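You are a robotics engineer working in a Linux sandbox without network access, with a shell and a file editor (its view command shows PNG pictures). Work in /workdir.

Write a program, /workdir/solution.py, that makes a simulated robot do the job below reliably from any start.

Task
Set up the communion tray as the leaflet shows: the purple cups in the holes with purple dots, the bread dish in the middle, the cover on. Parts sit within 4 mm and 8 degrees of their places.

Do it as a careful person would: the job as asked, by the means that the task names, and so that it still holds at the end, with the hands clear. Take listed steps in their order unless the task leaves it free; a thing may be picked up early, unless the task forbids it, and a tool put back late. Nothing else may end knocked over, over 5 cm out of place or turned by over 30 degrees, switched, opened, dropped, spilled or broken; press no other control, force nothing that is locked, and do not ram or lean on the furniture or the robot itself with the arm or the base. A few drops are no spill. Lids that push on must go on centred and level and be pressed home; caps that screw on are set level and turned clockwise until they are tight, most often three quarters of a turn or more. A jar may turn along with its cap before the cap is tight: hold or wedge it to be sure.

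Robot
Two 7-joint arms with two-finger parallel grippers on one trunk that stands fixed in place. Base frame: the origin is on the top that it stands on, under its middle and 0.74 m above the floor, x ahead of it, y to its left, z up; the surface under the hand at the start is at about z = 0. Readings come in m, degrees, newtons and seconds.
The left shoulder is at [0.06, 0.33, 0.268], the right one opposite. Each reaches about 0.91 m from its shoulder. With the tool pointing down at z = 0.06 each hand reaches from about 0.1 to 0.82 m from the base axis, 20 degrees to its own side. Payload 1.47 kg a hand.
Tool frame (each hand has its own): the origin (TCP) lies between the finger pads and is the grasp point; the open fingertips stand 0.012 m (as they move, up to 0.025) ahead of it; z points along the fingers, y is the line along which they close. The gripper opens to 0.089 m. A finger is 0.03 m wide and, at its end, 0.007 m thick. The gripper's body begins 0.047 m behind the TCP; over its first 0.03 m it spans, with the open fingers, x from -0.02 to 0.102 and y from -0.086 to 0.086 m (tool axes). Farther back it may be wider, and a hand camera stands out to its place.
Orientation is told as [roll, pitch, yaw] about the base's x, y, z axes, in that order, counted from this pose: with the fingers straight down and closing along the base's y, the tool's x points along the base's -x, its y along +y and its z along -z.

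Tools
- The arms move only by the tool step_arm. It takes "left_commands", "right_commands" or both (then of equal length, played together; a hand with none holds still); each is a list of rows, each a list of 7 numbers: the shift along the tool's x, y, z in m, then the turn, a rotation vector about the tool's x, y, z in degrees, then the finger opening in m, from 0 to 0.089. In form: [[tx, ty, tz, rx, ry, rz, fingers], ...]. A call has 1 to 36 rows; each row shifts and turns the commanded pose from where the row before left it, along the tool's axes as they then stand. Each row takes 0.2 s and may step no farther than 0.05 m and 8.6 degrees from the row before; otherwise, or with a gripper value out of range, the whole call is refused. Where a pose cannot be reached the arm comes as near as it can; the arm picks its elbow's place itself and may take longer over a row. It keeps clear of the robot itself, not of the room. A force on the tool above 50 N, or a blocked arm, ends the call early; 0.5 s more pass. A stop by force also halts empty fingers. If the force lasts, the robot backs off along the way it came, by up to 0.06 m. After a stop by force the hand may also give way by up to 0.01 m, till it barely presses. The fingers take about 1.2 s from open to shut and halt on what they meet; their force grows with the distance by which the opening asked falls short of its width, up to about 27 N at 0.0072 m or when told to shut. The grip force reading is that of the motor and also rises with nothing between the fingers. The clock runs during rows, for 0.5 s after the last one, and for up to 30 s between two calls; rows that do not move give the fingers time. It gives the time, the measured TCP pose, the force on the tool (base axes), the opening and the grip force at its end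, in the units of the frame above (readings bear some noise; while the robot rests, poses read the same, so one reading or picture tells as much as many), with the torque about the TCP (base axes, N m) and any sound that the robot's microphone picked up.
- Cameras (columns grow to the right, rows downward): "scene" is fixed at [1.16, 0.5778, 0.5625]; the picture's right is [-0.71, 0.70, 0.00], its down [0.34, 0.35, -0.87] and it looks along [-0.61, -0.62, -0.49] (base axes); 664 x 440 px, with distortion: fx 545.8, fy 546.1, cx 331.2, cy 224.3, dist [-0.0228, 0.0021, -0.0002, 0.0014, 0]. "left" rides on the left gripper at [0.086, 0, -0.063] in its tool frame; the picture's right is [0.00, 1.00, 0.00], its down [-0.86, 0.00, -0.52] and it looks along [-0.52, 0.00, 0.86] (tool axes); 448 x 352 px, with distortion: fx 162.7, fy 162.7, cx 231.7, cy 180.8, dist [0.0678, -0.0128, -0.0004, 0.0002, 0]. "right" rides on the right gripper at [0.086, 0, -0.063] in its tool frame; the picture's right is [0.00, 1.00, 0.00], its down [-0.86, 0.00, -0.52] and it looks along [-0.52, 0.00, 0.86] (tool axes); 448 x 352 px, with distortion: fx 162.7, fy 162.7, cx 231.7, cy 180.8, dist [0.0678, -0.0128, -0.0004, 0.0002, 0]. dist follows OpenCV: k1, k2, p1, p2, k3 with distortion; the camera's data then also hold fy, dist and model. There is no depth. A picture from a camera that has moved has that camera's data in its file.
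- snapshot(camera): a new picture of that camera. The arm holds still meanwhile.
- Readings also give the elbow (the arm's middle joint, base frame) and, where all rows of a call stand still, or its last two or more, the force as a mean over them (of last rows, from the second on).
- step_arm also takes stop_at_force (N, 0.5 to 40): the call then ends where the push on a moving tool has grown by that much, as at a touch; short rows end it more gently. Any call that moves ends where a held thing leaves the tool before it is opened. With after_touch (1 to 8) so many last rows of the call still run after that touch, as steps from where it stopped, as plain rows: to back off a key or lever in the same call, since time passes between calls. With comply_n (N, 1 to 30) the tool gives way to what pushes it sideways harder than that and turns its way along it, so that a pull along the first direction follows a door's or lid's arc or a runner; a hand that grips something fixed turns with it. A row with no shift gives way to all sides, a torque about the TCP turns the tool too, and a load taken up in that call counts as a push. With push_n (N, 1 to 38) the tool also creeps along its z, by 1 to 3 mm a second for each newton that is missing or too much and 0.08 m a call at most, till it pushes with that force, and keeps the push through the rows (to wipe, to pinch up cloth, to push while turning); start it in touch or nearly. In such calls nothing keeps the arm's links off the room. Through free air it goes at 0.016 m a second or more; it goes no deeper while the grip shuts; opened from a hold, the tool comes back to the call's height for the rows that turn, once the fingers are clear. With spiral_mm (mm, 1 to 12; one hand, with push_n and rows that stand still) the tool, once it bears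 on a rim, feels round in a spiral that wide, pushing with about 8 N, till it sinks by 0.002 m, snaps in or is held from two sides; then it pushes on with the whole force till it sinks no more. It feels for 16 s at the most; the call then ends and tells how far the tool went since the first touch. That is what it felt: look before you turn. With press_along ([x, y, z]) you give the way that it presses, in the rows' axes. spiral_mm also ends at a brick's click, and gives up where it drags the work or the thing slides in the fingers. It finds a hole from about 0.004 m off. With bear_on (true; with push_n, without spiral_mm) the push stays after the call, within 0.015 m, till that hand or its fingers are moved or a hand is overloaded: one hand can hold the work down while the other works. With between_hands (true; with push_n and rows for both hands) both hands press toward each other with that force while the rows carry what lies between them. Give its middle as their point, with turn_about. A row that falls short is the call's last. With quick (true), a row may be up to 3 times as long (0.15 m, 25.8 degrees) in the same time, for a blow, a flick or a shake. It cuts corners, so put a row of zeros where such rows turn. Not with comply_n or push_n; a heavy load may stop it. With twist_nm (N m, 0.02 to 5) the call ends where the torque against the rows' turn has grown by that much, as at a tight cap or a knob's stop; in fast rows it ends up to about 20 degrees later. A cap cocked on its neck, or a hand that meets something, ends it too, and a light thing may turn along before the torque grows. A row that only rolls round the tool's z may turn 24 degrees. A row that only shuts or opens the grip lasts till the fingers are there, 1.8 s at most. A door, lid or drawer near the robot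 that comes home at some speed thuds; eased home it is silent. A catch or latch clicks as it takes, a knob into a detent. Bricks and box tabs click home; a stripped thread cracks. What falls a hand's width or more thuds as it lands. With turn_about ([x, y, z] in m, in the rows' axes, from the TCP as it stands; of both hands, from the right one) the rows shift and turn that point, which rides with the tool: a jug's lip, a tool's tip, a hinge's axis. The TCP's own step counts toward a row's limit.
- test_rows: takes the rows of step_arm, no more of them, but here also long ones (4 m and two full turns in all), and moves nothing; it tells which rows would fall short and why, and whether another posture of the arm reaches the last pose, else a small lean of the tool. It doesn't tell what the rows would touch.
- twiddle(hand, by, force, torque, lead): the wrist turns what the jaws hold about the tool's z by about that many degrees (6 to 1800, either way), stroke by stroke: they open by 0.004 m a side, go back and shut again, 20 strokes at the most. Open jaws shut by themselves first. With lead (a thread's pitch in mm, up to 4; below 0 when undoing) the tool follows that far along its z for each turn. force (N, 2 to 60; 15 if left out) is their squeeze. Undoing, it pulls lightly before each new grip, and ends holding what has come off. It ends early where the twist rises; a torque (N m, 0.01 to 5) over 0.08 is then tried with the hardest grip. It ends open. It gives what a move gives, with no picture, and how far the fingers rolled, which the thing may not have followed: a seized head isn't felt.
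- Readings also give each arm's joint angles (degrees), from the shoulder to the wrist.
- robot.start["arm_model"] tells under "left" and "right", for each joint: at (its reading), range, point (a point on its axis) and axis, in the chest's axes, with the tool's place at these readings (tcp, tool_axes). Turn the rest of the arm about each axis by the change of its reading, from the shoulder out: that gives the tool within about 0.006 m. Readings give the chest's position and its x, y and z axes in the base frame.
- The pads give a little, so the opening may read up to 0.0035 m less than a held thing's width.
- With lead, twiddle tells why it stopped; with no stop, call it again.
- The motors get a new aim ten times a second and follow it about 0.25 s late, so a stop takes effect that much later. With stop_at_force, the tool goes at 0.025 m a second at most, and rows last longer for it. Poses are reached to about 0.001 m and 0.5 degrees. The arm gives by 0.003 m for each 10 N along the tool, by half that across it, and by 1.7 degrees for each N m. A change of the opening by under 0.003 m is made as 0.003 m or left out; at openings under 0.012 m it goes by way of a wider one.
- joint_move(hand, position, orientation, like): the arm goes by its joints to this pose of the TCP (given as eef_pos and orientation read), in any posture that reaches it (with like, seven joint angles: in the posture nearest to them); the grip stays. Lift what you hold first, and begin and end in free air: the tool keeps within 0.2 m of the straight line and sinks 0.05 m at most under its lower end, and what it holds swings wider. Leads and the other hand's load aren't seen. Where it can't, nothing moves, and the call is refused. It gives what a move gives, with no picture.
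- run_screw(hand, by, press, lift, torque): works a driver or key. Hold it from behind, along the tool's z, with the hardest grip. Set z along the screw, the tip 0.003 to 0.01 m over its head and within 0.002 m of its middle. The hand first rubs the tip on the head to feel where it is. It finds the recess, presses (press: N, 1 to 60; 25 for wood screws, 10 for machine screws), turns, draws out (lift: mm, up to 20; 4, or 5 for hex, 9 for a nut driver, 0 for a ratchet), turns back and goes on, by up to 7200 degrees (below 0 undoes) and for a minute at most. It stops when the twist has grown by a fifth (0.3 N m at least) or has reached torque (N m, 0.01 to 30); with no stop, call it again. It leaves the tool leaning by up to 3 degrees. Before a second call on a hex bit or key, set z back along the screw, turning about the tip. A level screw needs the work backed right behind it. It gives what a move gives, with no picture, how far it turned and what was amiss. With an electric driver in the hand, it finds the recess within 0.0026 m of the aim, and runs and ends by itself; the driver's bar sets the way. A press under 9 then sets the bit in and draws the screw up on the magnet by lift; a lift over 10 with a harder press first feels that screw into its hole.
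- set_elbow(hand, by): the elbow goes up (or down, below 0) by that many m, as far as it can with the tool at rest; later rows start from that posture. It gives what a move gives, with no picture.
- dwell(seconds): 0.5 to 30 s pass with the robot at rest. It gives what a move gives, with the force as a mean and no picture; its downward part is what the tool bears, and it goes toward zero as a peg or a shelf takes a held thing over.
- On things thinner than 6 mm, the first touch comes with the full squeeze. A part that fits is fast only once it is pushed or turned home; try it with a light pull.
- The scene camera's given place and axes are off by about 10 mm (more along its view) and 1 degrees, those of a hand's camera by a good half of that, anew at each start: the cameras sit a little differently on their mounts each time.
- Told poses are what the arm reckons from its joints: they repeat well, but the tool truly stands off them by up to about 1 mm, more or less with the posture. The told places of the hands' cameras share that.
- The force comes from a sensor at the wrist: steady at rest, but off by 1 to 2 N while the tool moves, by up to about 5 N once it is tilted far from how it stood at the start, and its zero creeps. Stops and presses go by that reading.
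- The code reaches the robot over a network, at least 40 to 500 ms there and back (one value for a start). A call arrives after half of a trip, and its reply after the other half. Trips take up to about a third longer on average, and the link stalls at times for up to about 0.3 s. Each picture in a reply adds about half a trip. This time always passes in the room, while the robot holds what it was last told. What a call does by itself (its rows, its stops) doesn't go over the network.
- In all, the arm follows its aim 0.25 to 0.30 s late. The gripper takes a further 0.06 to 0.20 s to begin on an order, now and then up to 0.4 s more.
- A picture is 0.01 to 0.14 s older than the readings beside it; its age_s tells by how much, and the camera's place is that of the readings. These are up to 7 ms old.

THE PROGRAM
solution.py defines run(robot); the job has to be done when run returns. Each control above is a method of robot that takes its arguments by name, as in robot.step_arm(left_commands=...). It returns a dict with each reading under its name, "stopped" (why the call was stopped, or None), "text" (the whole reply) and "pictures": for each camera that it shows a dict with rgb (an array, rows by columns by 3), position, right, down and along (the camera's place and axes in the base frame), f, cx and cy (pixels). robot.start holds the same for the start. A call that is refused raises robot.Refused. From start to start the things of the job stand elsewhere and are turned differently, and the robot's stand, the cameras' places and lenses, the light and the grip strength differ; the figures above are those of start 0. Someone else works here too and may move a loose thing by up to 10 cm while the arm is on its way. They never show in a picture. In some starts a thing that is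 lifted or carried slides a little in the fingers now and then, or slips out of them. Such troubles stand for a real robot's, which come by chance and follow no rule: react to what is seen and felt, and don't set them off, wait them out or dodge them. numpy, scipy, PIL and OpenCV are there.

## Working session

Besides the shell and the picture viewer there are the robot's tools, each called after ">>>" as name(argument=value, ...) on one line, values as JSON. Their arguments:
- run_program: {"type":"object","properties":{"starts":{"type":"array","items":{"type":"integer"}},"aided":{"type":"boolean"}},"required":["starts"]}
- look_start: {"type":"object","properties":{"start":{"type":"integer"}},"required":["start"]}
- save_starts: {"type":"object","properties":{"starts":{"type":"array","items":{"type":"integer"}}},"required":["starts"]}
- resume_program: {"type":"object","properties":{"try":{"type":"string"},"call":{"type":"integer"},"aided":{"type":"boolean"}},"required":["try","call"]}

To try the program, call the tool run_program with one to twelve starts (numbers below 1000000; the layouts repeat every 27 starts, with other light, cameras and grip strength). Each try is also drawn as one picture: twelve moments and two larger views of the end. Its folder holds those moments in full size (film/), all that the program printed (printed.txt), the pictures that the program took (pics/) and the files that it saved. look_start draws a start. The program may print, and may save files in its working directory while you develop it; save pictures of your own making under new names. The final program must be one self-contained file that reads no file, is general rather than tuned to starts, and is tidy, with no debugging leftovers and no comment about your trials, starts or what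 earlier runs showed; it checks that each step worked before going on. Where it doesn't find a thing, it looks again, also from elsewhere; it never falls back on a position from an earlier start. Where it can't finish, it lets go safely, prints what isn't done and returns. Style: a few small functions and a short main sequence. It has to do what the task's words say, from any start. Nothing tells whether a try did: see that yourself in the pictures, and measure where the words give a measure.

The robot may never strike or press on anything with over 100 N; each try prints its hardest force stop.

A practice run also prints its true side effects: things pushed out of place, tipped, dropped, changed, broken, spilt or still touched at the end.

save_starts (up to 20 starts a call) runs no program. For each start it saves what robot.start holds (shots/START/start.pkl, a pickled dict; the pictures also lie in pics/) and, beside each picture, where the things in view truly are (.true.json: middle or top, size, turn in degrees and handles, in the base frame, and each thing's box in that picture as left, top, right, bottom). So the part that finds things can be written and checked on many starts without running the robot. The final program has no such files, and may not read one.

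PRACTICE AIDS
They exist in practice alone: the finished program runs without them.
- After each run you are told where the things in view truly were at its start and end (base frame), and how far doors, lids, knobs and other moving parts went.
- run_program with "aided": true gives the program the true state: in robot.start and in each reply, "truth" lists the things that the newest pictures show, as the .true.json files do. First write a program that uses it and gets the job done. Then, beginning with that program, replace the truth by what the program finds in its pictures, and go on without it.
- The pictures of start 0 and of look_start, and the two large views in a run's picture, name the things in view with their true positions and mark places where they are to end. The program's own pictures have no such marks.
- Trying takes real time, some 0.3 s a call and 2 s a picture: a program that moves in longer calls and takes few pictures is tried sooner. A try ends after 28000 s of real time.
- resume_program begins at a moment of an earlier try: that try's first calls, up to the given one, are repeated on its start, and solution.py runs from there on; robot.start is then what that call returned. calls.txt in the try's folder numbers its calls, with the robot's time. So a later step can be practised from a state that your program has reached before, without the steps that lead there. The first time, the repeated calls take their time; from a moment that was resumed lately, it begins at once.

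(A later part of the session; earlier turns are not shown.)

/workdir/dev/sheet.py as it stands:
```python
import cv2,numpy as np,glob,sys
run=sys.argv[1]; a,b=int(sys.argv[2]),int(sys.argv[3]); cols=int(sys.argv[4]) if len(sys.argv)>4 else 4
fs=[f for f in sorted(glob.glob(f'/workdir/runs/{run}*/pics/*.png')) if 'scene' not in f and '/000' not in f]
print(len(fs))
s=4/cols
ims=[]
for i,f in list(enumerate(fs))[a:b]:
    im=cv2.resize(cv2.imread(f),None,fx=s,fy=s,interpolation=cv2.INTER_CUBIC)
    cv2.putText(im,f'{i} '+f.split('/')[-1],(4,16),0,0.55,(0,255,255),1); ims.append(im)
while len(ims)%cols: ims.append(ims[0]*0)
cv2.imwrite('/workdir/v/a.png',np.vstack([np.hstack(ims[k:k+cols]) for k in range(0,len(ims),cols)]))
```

```bash
cd /workdir && cat runs/008_start13/log.txt | cut -c1-230; grep -A45 "dish" runs/008_start0/log.txt | cut -c1-230 | head -30; python3 dev/sheet.py 008_start0 0 28 5
```

```text
l 0.8 move [0.468 0.228 0.244] err [ 0.1 -0.2  0. ] [81.6, -21.8, -60.4, 124.2, -20.4, 68.2, -148.9] [0.2, 0.0, -0.2] 0.0887 
l 6.1 move [0.45 0.46 0.27] err [-0.3  0.  -0.8] [30.3, -18.3, -43.5, 123.3, -13.1, 70.4, -7.5] [0.0, 0.1, 0.1] 0.0887 
l 7.8 jm [0.45  0.46  0.269] err [0. 0. 0.] [-17.0, -12.7, -1.3, 123.6, -0.2, 69.0, -18.4] [0.3, -0.3, 0.3] 0.0887 
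r 8.7 move [ 0.427 -0.178  0.251] err [-0.1  0.  -0.1] [82.3, -25.5, -52.1, 127.5, -21.0, 70.2, -139.5] [0.3, 0.3, 0.2] 0.0887 
r 13.9 move [ 0.45 -0.46  0.27] err [ 0.   0.3 -0.3] [29.3, -17.7, -42.6, 123.0, -12.5, 70.6, -7.7] [0.1, -0.2, 0.2] 0.0887 
r 15.7 jm [ 0.45  -0.459  0.27 ] err [0. 0. 0.] [-16.6, -12.5, -1.5, 123.3, -0.5, 69.2, -17.9] [-0.1, -0.2, 0.4] 0.0887 
r 17.3 move [ 0.434 -0.327  0.15 ] err [-0.6  0.5  0.7] [-9.7, -12.3, 10.2, 143.4, 2.8, 49.0, 8.2] [-0.1, -0.3, 0.2] 0.07 
r 18.5 move [ 0.434 -0.327  0.045] err [-0.2  0.1 -0.3] [-10.0, 3.3, 10.2, 148.7, -0.6, 28.2, 10.6] [-0.5, 0.1, 0.3] 0.07 
r 19.4 move [ 0.434 -0.327  0.032] err [ 0.3 -0.1 -0.2] [-9.8, 5.7, 9.9, 148.9, -1.7, 25.6, 11.4] [0.0, -0.1, 0.3] 0.07 
r 21.2 grip [ 0.434 -0.326  0.032] err [0. 0. 0.] [-9.8, 5.7, 9.9, 148.8, -1.8, 25.7, 11.6] [-0.5, -0.8, 1.2] 0.0541 
r 22.2 move [ 0.434 -0.327  0.11 ] err [-0.3  0.2 -0.4] [-9.7, -7.2, 10.1, 146.3, 2.3, 41.0, 8.4] [-0.2, 0.0, -1.7] 0.0541 
r 24.4 move [ 0.467 -0.009  0.11 ] err [ 1.2 -0.5 -0.2] [14.0, 19.2, 25.8, 115.2, -11.5, 47.7, 46.5] [0.0, -0.3, -1.0] 0.0541 
r 25.5 move [ 0.467 -0.009  0.07 ] err [-0.9 -0.3 -0.3] [13.0, 23.9, 26.6, 116.6, -15.7, 42.9, 49.4] [0.0, -0.3, -1.9] 0.0541 
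r 26.4 move [ 0.467 -0.009  0.06 ] err [ 0.3 -0.5  0.5] [13.4, 25.2, 26.1, 116.4, -16.4, 42.0, 49.8] [0.0, 0.0, -1.0] 0.0541 
r 28.3 feel [ 0.467 -0.009  0.038] err [-0.4  0.8  5.9] [14.4, 27.2, 25.0, 116.6, -17.7, 39.9, 50.8] [-0.2, -0.2, -1.5] 0.0541 stopped in row 6 (right hand): the force on the tool changed by as much as was asked; the commanded pos
r 29.9 grip [ 0.467 -0.009  0.044] err [0. 0. 0.] [14.3, 27.3, 25.0, 116.5, -17.7, 39.9, 50.7] [-0.1, -0.1, 0.1] 0.0697 
r 31.2 move [ 0.467 -0.009  0.15 ] err [-1.1 -0.6 -0.4] [11.4, 15.6, 28.9, 112.9, -9.4, 53.7, 45.1] [-0.2, -0.1, 0.3] 0.0697 
   truth [{'name': 'cup insert', 'centre': [0.466, -0.008, 0.027], 'size': [0.186, 0.186, 0.019], 'yaw': 89.0, 'tilt': 0, 'foot_top_z': [0.018, 0.037]}]
l 32.3 move [0.45  0.46  0.269] err [0. 0. 0.] [-16.9, -12.7, -1.4, 123.6, -0.2, 69.0, -18.4] [0.0, 0.2, 0.1] 0.0887 
l 33.1 move [0.45 0.46 0.27] err [-0.1 -0.1 -0.4] [-16.9, -12.7, -1.4, 123.5, -0.2, 69.1, -18.4] [0.2, 0.1, 0.0] 0.0887 
r 34.5 move [ 0.466 -0.009  0.16 ] err [ 0.6 -0.1  0.2] [11.3, 14.9, 29.0, 112.0, -8.8, 55.4, 44.7] [0.1, 0.1, 0.4] 0.0496 
r 36.9 move [ 0.75  -0.216  0.16 ] err [-0.3 -1.4  0.3] [2.7, 57.1, 16.4, 43.0, -13.8, 81.3, 11.0] [-0.4, 0.1, 0.3] 0.0496 
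r 38.2 move [ 0.75  -0.216  0.08 ] err [1.4 2.1 2.8] [2.1, 59.0, 15.5, 52.5, -14.3, 69.8, 12.2] [0.2, -0.3, 0.5] 0.0496 
r 39.4 move [ 0.75  -0.216  0.04 ] err [-0.1 -0.4  0.1] [1.7, 61.2, 14.9, 55.7, -14.6, 64.4, 12.5] [0.1, -0.2, 0.6] 0.0496 
r 40.8 feel [ 0.75  -0.216  0.026] err [ 0.1 -0.1  1.5] [0.6, 62.5, 17.1, 55.8, -17.1, 63.4, 13.5] [0.1, -0.2, 0.5] 0.0496 
r 43.2 grip [ 0.75  -0.216  0.027] err [0. 0. 0.] [0.5, 62.7, 17.3, 55.8, -17.0, 63.5, 13.4] [0.3, 0.0, 0.1] 0.0292 
r 44.2 move [ 0.75  -0.216  0.09 ] err [-1.1 -0.2 -4.1] [0.7, 58.4, 17.6, 53.4, -15.7, 70.2, 12.7] [-0.4, 0.0, -0.4] 0.0292 
r 46.6 move [ 0.47 -0.3   0.12] err [ 0.2 -1.  -0.2] [-17.3, -1.9, 21.3, 138.4, 1.0, 43.2, 3.3] [0.1, 0.1, 0.0] 0.0292 
r 48.8 move [ 0.47 -0.3   0.1 ] err [ 0.3 -0.3  0.4] [-14.9, 31.8, 24.3, 168.0, 11.4, -81.2, -10.2] [-0.4, -0.2, 0.6] 0.0292 
r 49.8 move [ 0.47  -0.3    0.062] err [ 0.3  0.5 -0.2] [-12.8, 44.2, 20.6, 163.1, 8.6, -88.6, -11.9] [0.2, 0.1, 0.3] 0.0292 
   truth [{'name': 'communion cup', 'centre': [0.474, -0.298, 0.039], 'size': [0.032, 0.032, 0.038], 'yaw': -24.0, 'tilt': 24, 'foot_top_z': [0.013, 0.065]}]
r 51.6 feel [ 0.47 -0.3   0.04] err [0.2 0.5 9.2] [-12.1, 47.6, 19.5, 161.5, 7.8, -90.3, -12.1] [-0.1, -0.2, 0.8] 0.0292 stopped in row 5 (right hand): the force on the tool changed by as much as was asked; the commanded pose now 
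   truth [{'name': 'communion cup', 'centre': [0.474, -0.298, 0.028], 'size': [0.032, 0.032, 0.038], 'yaw': -25.0, 'tilt': 27, 'foot_top_z': [0.001, 0.054]}]
r 53.8 grip [ 0.47  -0.3    0.049] err [0. 0. 0.] [-12.1, 47.6, 19.5, 161.5, 7.8, -90.3, -12.1] [-0.1, -0.2, 0.6] 0.0605 
r 55.5 move [ 0.426 -0.3    0.093] err [-0.8  0.1  0.3] [17.8, 34.3, -5.7, 174.2, 10.0, -89.1, 8.9] [-0.1, -0.7, 0.1] 0.0605 
r 57.8 move [ 0.425 -0.299  0.16 ] err [-0.3 -0.3  0.3] [-36.2, -19.3, 40.0, 143.9, 15.4, 51.9, -7.7] [-0.3, 0.0, -0.2] 0.0605 
   truth [{'name': 'communion cup', 'centre': [0.466, -0.299, 0.025], 'size': [0.032, 0.032, 0.038], 'yaw': -22.0, 'tilt': 0, 'foot_top_z': [0.006, 0.044]}]
l 58.9 move [0.45 0.46 0.27] err [ 0.   0.1 -0.1] [-16.9, -12.7, -1.5, 123.5, -0.2, 69.1, -18.4] [0.0, 0.0, -0.1] 0.0887 
l 59.8 move [0.45 0.46 0.27] err [-0.2  0.1  0.8] [-16.9, -12.7, -1.5, 123.3, -0.2, 69.3, -18.4] [-0.1, 0.3, 0.0] 0.0887 
r 60.8 move [ 0.425 -0.299  0.16 ] err [-0.1 -0.2 -1. ] [-36.1, -19.0, 39.9, 143.9, 15.3, 51.7, -7.6] [-0.1, -0.4, 0.3] 0.0503 
r 63.2 move [ 0.746 -0.406  0.16 ] err [-0.5 -1.1  1.8] [-19.8, 54.6, 29.1, 50.5, -23.7, 79.5, 15.8] [0.1, -0.6, 1.4] 0.0503 
r 64.5 move [ 0.746 -0.406  0.08 ] err [ 0.9 -0.9 -0.4] [-20.7, 57.8, 27.2, 58.5, -24.6, 68.5, 17.2] [0.2, -0.5, 0.5] 0.0503 
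r 65.4 move [ 0.746 -0.406  0.04 ] err [1.1 0.6 2.9] [-21.5, 60.7, 28.2, 60.2, -27.2, 64.5, 18.6] [0.8, -0.6, 1.9] 0.0503 
r 67.1 feel [ 0.746 -0.406  0.026] err [-1.7 -0.1 -3.4] [-21.5, 61.9, 27.6, 61.1, -27.4, 62.6, 18.8] [0.3, -0.8, 0.8] 0.0503 
r 69.3 grip [ 0.744 -0.404  0.025] err [0. 0. 0.] [-21.6, 61.6, 27.7, 61.4, -27.4, 62.5, 18.8] [0.3, 1.1, 4.4] 0.0296 
r 70.5 move [ 0.746 -0.406  0.09 ] err [-0.6 -1.7 -3. ] [-21.3, 57.3, 28.3, 58.3, -25.0, 69.6, 17.3] [0.0, 0.0, 0.2] 0.0296 
r 72.8 move [ 0.47 -0.4   0.12] err [-0.6  0.5 -0.1] [-53.5, -1.5, 43.9, 137.6, 1.3, 43.3, -10.4] [0.2, -0.4, 0.1] 0.0296 
r 75.5 move [ 0.47 -0.4   0.1 ] err [ 0.  -0.2 -0.2] [-38.1, -4.4, 23.2, 163.6, 160.3, 46.6, -171.0] [0.0, -0.7, 0.4] 0.0292 
r 77.0 move [ 0.47  -0.4    0.062] err [1.1 0.2 0.2] [-7.6, 6.5, -8.7, 162.8, 161.5, 56.1, -175.2] [-0.1, -0.5, 0.7] 0.0292 
   truth [{'name': 'communion cup', 'centre': [0.476, -0.399, 0.042], 'size': [0.032, 0.032, 0.038], 'yaw': 23.0, 'tilt': 19, 'foot_top_z': [0.017, 0.066]}]
r 79.0 feel [ 0.47 -0.4   0.04] err [ 0.  -0.3  7.8] [-7.9, 10.4, -8.7, 162.4, 161.8, 59.5, -175.7] [0.0, -0.4, 0.4] 0.0292 stopped in row 6 (right hand): the force on the tool changed by as much as was asked; the commanded pose n
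   truth [{'name': 'communion cup', 'centre': [0.474, -0.4, 0.027], 'size': [0.032, 0.032, 0.038], 'yaw': 24.0, 'tilt': 21, 'foot_top_z': [0.002, 0.053]}]
r 81.1 grip [ 0.47  -0.4    0.048] err [0. 0. 0.] [-7.9, 10.5, -8.7, 162.3, 161.8, 59.6, -175.7] [0.1, -0.4, 0.3] 0.0605 
r 82.3 move [ 0.424 -0.4    0.088] err [-1.   0.6  0.4] [-9.7, -8.2, -10.9, 172.0, 156.4, 50.7, -174.5] [0.2, -0.7, 0.3] 0.0605 
r 85.0 move [ 0.423 -0.4    0.16 ] err [ 1.3  0.1 -0.1] [109.8, -41.2, -95.6, 115.1, 135.1, -67.8, -147.2] [-0.1, 0.1, 0.1] 0.0605 
   truth [{'name': 'communion cup', 'centre': [0.468, -0.4, 0.025], 'size': [0.032, 0.032, 0.038], 'yaw': 22.0, 'tilt': 0, 'foot_top_z': [0.006, 0.044]}]
r 86.5 move [ 0.425 -0.4    0.24 ] err [0.  0.3 0.9] [107.2, -38.5, -88.1, 106.5, 140.5, -78.4, -151.3] [0.2, -0.2, 0.1] 0.0605 
r 87.5 move [ 0.45 -0.46  0.27] err [ 0.  -0.2 -0.3] [110.3, -43.4, -92.4, 92.1, 136.6, -87.0, -160.0] [0.4, -0.5, 0.4] 0.0605 
l 88.8 move [0.45 0.46 0.16] err [ 0.5 -0.5  0.4] [-16.5, -6.1, -1.9, 135.5, -0.1, 50.5, -18.5] [0.0, 0.3, 0.0] 0.05 
l 91.0 move [0.737 0.335 0.16 ] err [-0.6  1.1 -0.4] [-1.4, 47.3, 1.7, 58.9, -1.4, 74.1, 24.3] [0.2, 0.0, -0.4] 0.05 
l 92.0 move [0.737 0.335 0.08 ] err [ 1.2 -0.4  1.5] [-1.3, 50.8, 1.6, 66.0, -1.4, 63.1, 24.4] [-0.1, 0.1, 0.5] 0.05 
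l 93.2 move [0.737 0.335 0.04 ] err [-0.4  0.5 -1.3] [-1.3, 53.8, 1.4, 67.8, -1.4, 58.4, 24.3] [0.3, 0.1, -0.1] 0.05 
l 94.6 feel [0.737 0.335 0.026] err [ 0.1 -1.   0.2] [-1.2, 55.0, 1.4, 67.7, -1.4, 57.2, 24.4] [-0.2, 0.0, -0.3] 0.05 
l 96.8 grip [0.736 0.334 0.026] err [0. 0. 0.] [-1.2, 55.0, 1.4, 67.7, -1.4, 57.2, 24.4] [-0.2, 0.2, -0.2] 0.0296 
l 98.0 move [0.737 0.335 0.09 ] err [-0.1  0.5  0.1] [-1.3, 50.0, 1.4, 65.9, -1.2, 64.1, 24.2] [-0.2, 0.0, 0.1] 0.0296 
l 100.3 move [0.58 0.5  0.12] err [ 0.1  0.1 -0.1] [-23.1, 21.6, 5.5, 107.3, -2.5, 51.3, -31.4] [0.2, 0.6, -0.4] 0.0296 
l 102.6 move [0.58 0.5  0.1 ] err [-0.4  0.7  0.3] [-72.1, 24.5, 47.8, 129.5, 111.9, 23.8, -153.9] [0.4, -0.8, -0.9] 0.0296 
l 104.0 move [0.58  0.5   0.056] err [ 0.4 -0.8 -0.8] [-68.7, 32.5, 43.5, 126.9, 117.5, 23.9, -164.9] [0.0, -0.8, -1.1] 0.0296 
   truth [{'name': 'communion cup', 'centre': [0.583, 0.498, 0.034], 'size': [0.032, 0.032, 0.038], 'yaw': 11.0, 'tilt': 26, 'foot_top_z': [0.008, 0.061]}]
l 105.9 feel [0.58  0.5   0.034] err [ 0.8 -0.1  8.2] [-67.2, 34.4, 41.6, 126.0, 118.7, 24.5, -167.3] [0.2, -0.7, -0.4] 0.0296 stopped in row 6 (left hand): the force on the tool changed by as much as was asked; the commanded pose
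   truth [{'name': 'communion cup', 'centre': [0.583, 0.499, 0.022], 'size': [0.032, 0.032, 0.038], 'yaw': 11.0, 'tilt': 27, 'foot_top_z': [-0.005, 0.048]}]
l 108.0 grip [0.581 0.5   0.042] err [0. 0. 0.] [-67.2, 34.5, 41.6, 126.0, 118.7, 24.5, -167.3] [0.3, -0.6, -0.7] 0.0605 
l 109.2 move [0.54  0.511 0.089] err [-0.7 -0.4 -0.4] [-75.9, 20.4, 45.8, 135.9, 110.3, 29.7, -154.6] [0.2, -0.7, -1.1] 0.0605 
l 111.8 move [0.539 0.51  0.16 ] err [0.1 0.7 0.4] [-44.3, 13.0, 25.2, 113.8, -7.0, 54.3, -15.7] [-0.3, 0.3, -0.8] 0.0605 
   truth [{'name': 'communion cup', 'centre': [0.575, 0.502, 0.019], 'size': [0.032, 0.032, 0.038], 'yaw': 9.0, 'tilt': 0, 'foot_top_z': [0.0, 0.038]}]
l 113.2 move [0.539 0.511 0.24 ] err [-1.  -0.8 -0.2] [-44.3, 7.9, 25.1, 106.4, -3.8, 66.1, -18.1] [-0.3, 0.3, -0.4] 0.0605 
l 115.2 move [0.45 0.46 0.27] err [2.  0.  0.5] [-47.5, -13.9, 26.5, 122.9, 6.6, 69.6, -24.0] [-0.1, 0.4, -0.4] 0.0605 
   truth [{'name': 'bread dish', 'centre': [0.671, -0.463, 0.016], 'size': [0.056, 0.056, 0.032], 'yaw': -6.0, 'tilt': 0, 'foot_top_z': [0.0, 0.032]}]
r 116.7 move [ 0.45  -0.461  0.16 ] err [ 0.2 -0.3 -0.1] [110.1, -47.6, -99.4, 105.3, 130.3, -73.1, -154.6] [-0.2, -0.6, 0.2] 0.0751 
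r 118.1 move [ 0.671 -0.463  0.15 ] err [-133.3    2.     5.8] [127.1, -73.4, -88.0, 80.6, 106.1, -94.7, -175.2] [0.0, -0.2, -0.4] 0.0751 
r 119.1 move [ 0.671 -0.463  0.07 ] err [-126.2    3.4   79.8] [128.7, -74.0, -88.7, 78.6, 105.4, -94.4, -175.8] [0.1, -0.4, 0.4] 0.0751 
r 122.0 feel [ 0.671 -0.463  0.038] err [-111.8    5.3   95.8] [131.1, -76.4, -89.0, 75.8, 101.9, -94.0, -175.8] [0.1, -0.6, 0.1] 0.0751 
r 124.0 grip [ 0.559 -0.458  0.134] err [0. 0. 0.] [131.1, -76.4, -89.0, 75.9, 101.9, -94.0, -175.8] [0.3, -0.5, 0.0] 0.0452 
r 125.0 move [ 0.671 -0.463  0.11 ] err [-109.4    5.3   22.8] [131.2, -77.7, -87.4, 75.7, 100.3, -94.6, -175.2] [0.3, -0.3, 0.0] 0.0452 
   truth [{'name': 'bread dish', 'centre': [0.671, -0.463, 0.016], 'size': [0.056, 0.056, 0.032], 'yaw': -6.0, 'tilt': 0, 'foot_top_z': [0.0, 0.032]}]
r 128.4 move [ 0.467 -0.009  0.11 ] err [  7.7 -45.8   1.2] [175.3, -80.6, -86.4, 83.7, 98.9, -94.5, -103.0] [0.4, -0.7, 0.2] 0.0452 
r 129.4 move [ 0.467 -0.009  0.09 ] err [  8.8 -45.8  20.9] [175.4, -78.9, -88.4, 83.2, 100.8, -92.9, -103.1] [0.1, -0.5, -0.1] 0.0452 
r 130.2 move [ 0.467 -0.009  0.08 ] err [  7.1 -45.5  29.6] [175.4, -81.1, -86.1, 83.9, 98.4, -94.8, -102.3] [0.3, -0.6, -0.1] 0.0452 
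r 131.6 feel [ 0.467 -0.009  0.05 ] err [  5.5 -42.3  52.6] [175.4, -82.5, -85.5, 85.0, 96.7, -94.8, -101.3] [0.1, -0.5, 0.2] 0.0452 
   truth [{'name': 'bread dish', 'centre': [0.671, -0.463, 0.016], 'size': [0.056, 0.056, 0.032], 'yaw': -6.0, 'tilt': 0, 'foot_top_z': [0.0, 0.032]}]
r 133.3 grip [ 0.472 -0.051  0.103] err [0. 0. 0.] [175.3, -82.5, -85.4, 85.0, 96.7, -94.7, -101.4] [0.1, -0.6, 0.1] 0.0683 
r 134.2 move [ 0.467 -0.009  0.15 ] err [  5.2 -41.  -45. ] [175.5, -82.4, -85.3, 84.9, 96.9, -94.9, -101.3] [0.2, -0.8, -0.2] 0.0683 
   truth [{'name': 'bread dish', 'centre': [0.671, -0.463, 0.016], 'size': [0.056, 0.056, 0.032], 'yaw': -6.0, 'tilt': 0, 'foot_top_z': [0.0, 0.032]}]
r 135.5 move [ 0.472 -0.05   0.24 ] err [ -0.9  -2.8 -90.3] [175.4, -75.5, -85.9, 82.6, 103.6, -94.8, -103.1] [0.8, -0.4, 0.1] 0.0683 
r 138.3 move [ 0.45 -0.46  0.27] err [-0.9  0.   0.7] [109.9, -53.9, -81.6, 94.4, 126.7, -93.9, -151.6] [-0.1, -0.3, 0.2] 0.0683 
l 140.8 move [0.441 0.284 0.2  ] err [-1.2  0.7  0.8] [-37.6, -20.3, 41.4, 136.8, 15.6, 59.5, -1.2] [-0.4, 0.2, -0.3] 0.0405 
l 141.9 move [0.441 0.284 0.13 ] err [-0.4 -0.5 -0.5] [-38.8, -11.2, 45.6, 143.1, 11.5, 45.4, 2.9] [-0.2, 0.3, -0.2] 0.0405 
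l 144.3 feel [0.441 0.284 0.1  ] err [ 0.1  0.6 -0.4] [-39.9, -5.8, 47.0, 145.0, 7.0, 39.1, 6.3] [0.1, -0.1, -0.1] 0.0405 
l 146.5 grip [0.441 0.285 0.1  ] err [0. 0. 0.] [-39.9, -5.8, 47.0, 145.0, 7.0, 39.1, 6.2] [-0.2, -0.3, 0.0] 0.0095 
l 147.7 move [0.441 0.284 0.16 ] err [-0.1  0.4 -0.5] [-37.1, -15.3, 42.8, 140.6, 13.4, 51.4, 1.0] [-0.1, 0.5, -2.5] 0.0095 
   truth [{'name': 'tray cover', 'centre': [0.442, 0.284, 0.118], 'size': [0.205, 0.205, 0.104], 'yaw': 5.0, 'tilt': 0, 'foot_top_z': [0.066, 0.17]}]
l 151.2 move [ 0.467 -0.009  0.16 ] err [ 1.9  0.  -0.6] [-10.6, 26.3, 57.3, 107.9, -25.6, 59.9, -32.5] [-0.1, 0.2, -2.7] 0.0095 
   truth [{'name': 'tray cover', 'centre': [0.468, -0.01, 0.118], 'size': [0.205, 0.205, 0.104], 'yaw': -90.0, 'tilt': 0, 'foot_top_z': [0.065, 0.17]}]
l 152.4 move [ 0.467 -0.009  0.14 ] err [-0.7  0.   0.3] [-9.7, 27.5, 56.0, 109.6, -27.1, 57.3, -31.3] [-0.3, 0.1, -2.7] 0.0095 
l 153.2 move [ 0.467 -0.009  0.13 ] err [-0.2 -0.2  0.4] [-8.9, 28.4, 55.0, 110.0, -28.1, 56.3, -30.7] [-0.2, 0.1, -2.6] 0.0095 
l 155.3 feel [ 0.467 -0.009  0.1  ] err [-0.3  0.1 14.2] [-7.8, 29.8, 53.5, 110.7, -29.5, 54.4, -29.8] [-0.2, 0.3, -2.6] 0.0095 stopped in row 6 (left hand): the force on the tool changed by as much as was asked; the commanded pos
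   truth [{'name': 'tray cover', 'centre': [0.466, -0.01, 0.073], 'size': [0.205, 0.205, 0.104], 'yaw': -90.0, 'tilt': 0, 'foot_top_z': [0.021, 0.125]}]
l 157.4 grip [ 0.467 -0.009  0.114] err [0. 0. 0.] [-7.8, 29.9, 53.5, 110.7, -29.5, 54.4, -29.8] [-0.1, 0.2, -0.2] 0.0405 
l 158.6 move [ 0.467 -0.009  0.2  ] err [ 0.2  0.2 -0.2] [-11.7, 22.4, 58.8, 105.0, -21.2, 64.6, -35.1] [-0.1, 0.0, -0.5] 0.0405 
   truth [{'name': 'tray cover', 'centre': [0.466, -0.01, 0.073], 'size': [0.205, 0.205, 0.104], 'yaw': -90.0, 'tilt': 0, 'foot_top_z': [0.021, 0.125]}]
l 159.9 move [ 0.467 -0.009  0.24 ] err [ 0.1 -0.2  0.3] [-12.3, 20.0, 60.1, 100.6, -18.4, 70.2, -37.1] [0.4, 0.2, -0.1] 0.0405 
l 163.9 move [0.45 0.46 0.27] err [ 1.5 -0.9  0.1] [-54.2, -14.6, 32.6, 122.6, 8.3, 70.3, -25.5] [-0.3, 0.1, -0.3] 0.0405 
   truth [{'name': 'bread dish', 'centre': [0.669, -0.439, 0.02], 'size': [0.056, 0.056, 0.032], 'yaw': -75.0, 'tilt': 12, 'foot_top_z': [-0.003, 0.042]}]
r 65.2 move [ 0.449 -0.46   0.16 ] err [ 0.  -0.3  0.5] [-5.3, -6.3, -12.9, 135.6, -2.0, 50.7, -16.6] [-0.1, 0.1, 0.0] 0.0743 
r 67.4 move [ 0.669 -0.439  0.15 ] err [0.1 0.2 0.3] [-7.0, 32.8, -3.9, 84.7, 2.1, 62.5, -71.3] [-0.2, -0.1, 0.0] 0.0743 
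r 68.7 move [ 0.669 -0.439  0.07 ] err [0.1 0.4 0. ] [-7.3, 38.5, -3.4, 89.2, 2.3, 52.1, -71.2] [0.1, 0.2, -0.1] 0.0743 
r 70.9 feel [ 0.669 -0.439  0.042] err [ 0.1  0.5 -0.4] [-7.5, 41.2, -3.1, 89.8, 2.4, 48.9, -71.3] [-0.2, 0.0, -0.1] 0.0743 
r 72.8 grip [ 0.669 -0.439  0.042] err [0. 0. 0.] [-7.5, 41.2, -3.2, 89.8, 2.4, 48.9, -71.3] [0.0, -0.4, 0.7] 0.0545 
r 74.0 move [ 0.669 -0.439  0.11 ] err [-0.1  0.1 -0.5] [-7.8, 35.5, -3.0, 87.3, 2.1, 57.3, -71.3] [0.0, 0.3, -0.5] 0.0545 
   truth [{'name': 'bread dish', 'centre': [0.667, -0.439, 0.088], 'size': [0.056, 0.056, 0.032], 'yaw': -74.0, 'tilt': 12, 'foot_top_z': [0.065, 0.11]}]
r 77.0 move [ 0.52  -0.025  0.11 ] err [ 0.  -0.6 -1.2] [36.6, 23.3, -3.4, 106.8, 1.6, 50.1, 32.4] [0.2, -0.5, -0.7] 0.0545 
r 77.9 move [ 0.52  -0.025  0.09 ] err [-0.5 -0.2 -0.4] [36.5, 25.0, -3.2, 107.6, 1.7, 47.6, 32.2] [-0.2, 0.0, -0.7] 0.0545 
r 78.7 move [ 0.52  -0.025  0.08 ] err [0.2 0.4 1.3] [36.4, 26.0, -3.1, 107.8, 1.8, 46.4, 32.2] [0.0, 0.0, -1.0] 0.0545 
r 80.4 feel [ 0.52  -0.025  0.05 ] err [-0.2 -0.3 18.4] [36.4, 27.3, -3.1, 108.1, 1.7, 44.9, 32.2] [0.1, -1.4, -1.8] 0.0545 stopped in row 5 (right hand): the force on the tool changed by as much as was asked; the commanded pose n
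   truth [{'name': 'bread dish', 'centre': [0.518, -0.024, 0.046], 'size': [0.056, 0.056, 0.032], 'yaw': -134.0, 'tilt': 12, 'foot_top_z': [0.024, 0.069]}]
r 81.9 grip [ 0.52  -0.025  0.069] err [0. 0. 0.] [36.4, 27.3, -3.0, 108.0, 1.7, 45.0, 32.2] [-0.3, 0.0, -0.2] 0.0676 
r 83.1 move [ 0.52  -0.025  0.15 ] err [-0.4  0.5  0. ] [36.3, 19.8, -3.0, 104.5, 1.2, 55.5, 32.6] [-0.2, 0.0, -0.3] 0.0676 
   truth [{'name': 'bread dish', 'centre': [0.52, -0.024, 0.037], 'size': [0.056, 0.056, 0.032], 'yaw': -135.0, 'tilt': 0, 'foot_top_z': [0.021, 0.053]}]
r 84.4 move [ 0.52  -0.024  0.24 ] err [-0.2 -0.6 -0.7] [36.0, 15.2, -2.7, 95.9, 0.7, 68.8, 32.9] [0.1, 0.2, -0.3] 0.0676 
r 87.6 move [ 0.45 -0.46  0.27] err [-0.7  0.3  0.9] [14.6, -14.8, -29.8, 123.1, -7.9, 70.0, -11.5] [-0.1, 0.1, 0.0] 0.0676 
l 90.6 move [0.462 0.238 0.2  ] err [-0.6  0.5 -0.5] [-53.0, -19.9, 61.6, 130.9, 19.7, 60.5, 87.3] [0.4, 0.0, -0.1] 0.0405 
l 91.7 move [0.462 0.238 0.13 ] err [ 0.5 -1.   0.6] [-63.0, -9.9, 75.3, 136.9, 13.3, 46.5, 92.9] [0.3, -0.3, -0.1] 0.0405 
l 94.0 feel [0.462 0.238 0.1  ] err [-0.3  0.5 -0.4] [-67.4, 5.6, 80.1, 139.1, -8.5, 40.2, 109.2] [0.4, -0.4, 0.0] 0.0405 
l 96.1 grip [0.462 0.238 0.1  ] err [0. 0. 0.] [-67.4, 5.6, 80.1, 139.2, -8.5, 40.2, 109.2] [0.8, -0.2, 0.0] 0.0097 
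l 97.2 move [0.462 0.238 0.16 ] err [-0.7 -0.2  0.4] [-57.3, -16.1, 67.9, 134.7, 18.9, 53.0, 88.2] [0.4, 0.0, -2.3] 0.0097 
   truth [{'name': 'tray cover', 'centre': [0.461, 0.238, 0.119], 'size': [0.205, 0.205, 0.104], 'yaw': 90.0, 'tilt': 0, 'foot_top_z': [0.066, 0.171]}]
l 102.7 move [ 0.52  -0.025  0.16 ] err [ 0.3 -0.5 -0.1] [-13.3, 48.7, 71.3, 92.5, -47.7, 74.3, -23.8] [0.1, -0.3, -2.5] 0.0097 
   truth [{'name': 'tray cover', 'centre': [0.519, -0.027, 0.118], 'size': [0.205, 0.205, 0.104], 'yaw': -90.0, 'tilt': 0, 'foot_top_z': [0.066, 0.171]}]
l 103.7 move [ 0.52  -0.025  0.14 ] err [-0.1 -0.3  0.4] [-13.1, 49.7, 69.9, 94.0, -48.9, 72.0, -23.7] [0.1, -0.2, -2.6] 0.0097 
l 104.5 move [ 0.52  -0.025  0.13 ] err [-0.4  0.4 -0.3] [-12.9, 50.3, 69.0, 94.7, -49.5, 70.9, -23.3] [0.3, -0.3, -2.2] 0.0097 
l 106.5 feel [ 0.52  -0.025  0.1  ] err [ 0.3  0.3 14.6] [-12.4, 51.1, 67.5, 95.3, -50.4, 69.2, -23.0] [0.1, -0.4, -1.9] 0.0097 stopped in row 7 (left hand): the force on the tool changed by as much as was asked; the commanded pos
   truth [{'name': 'tray cover', 'centre': [0.519, -0.026, 0.073], 'size': [0.205, 0.205, 0.104], 'yaw': -90.0, 'tilt': 0, 'foot_top_z': [0.021, 0.125]}]
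25
```

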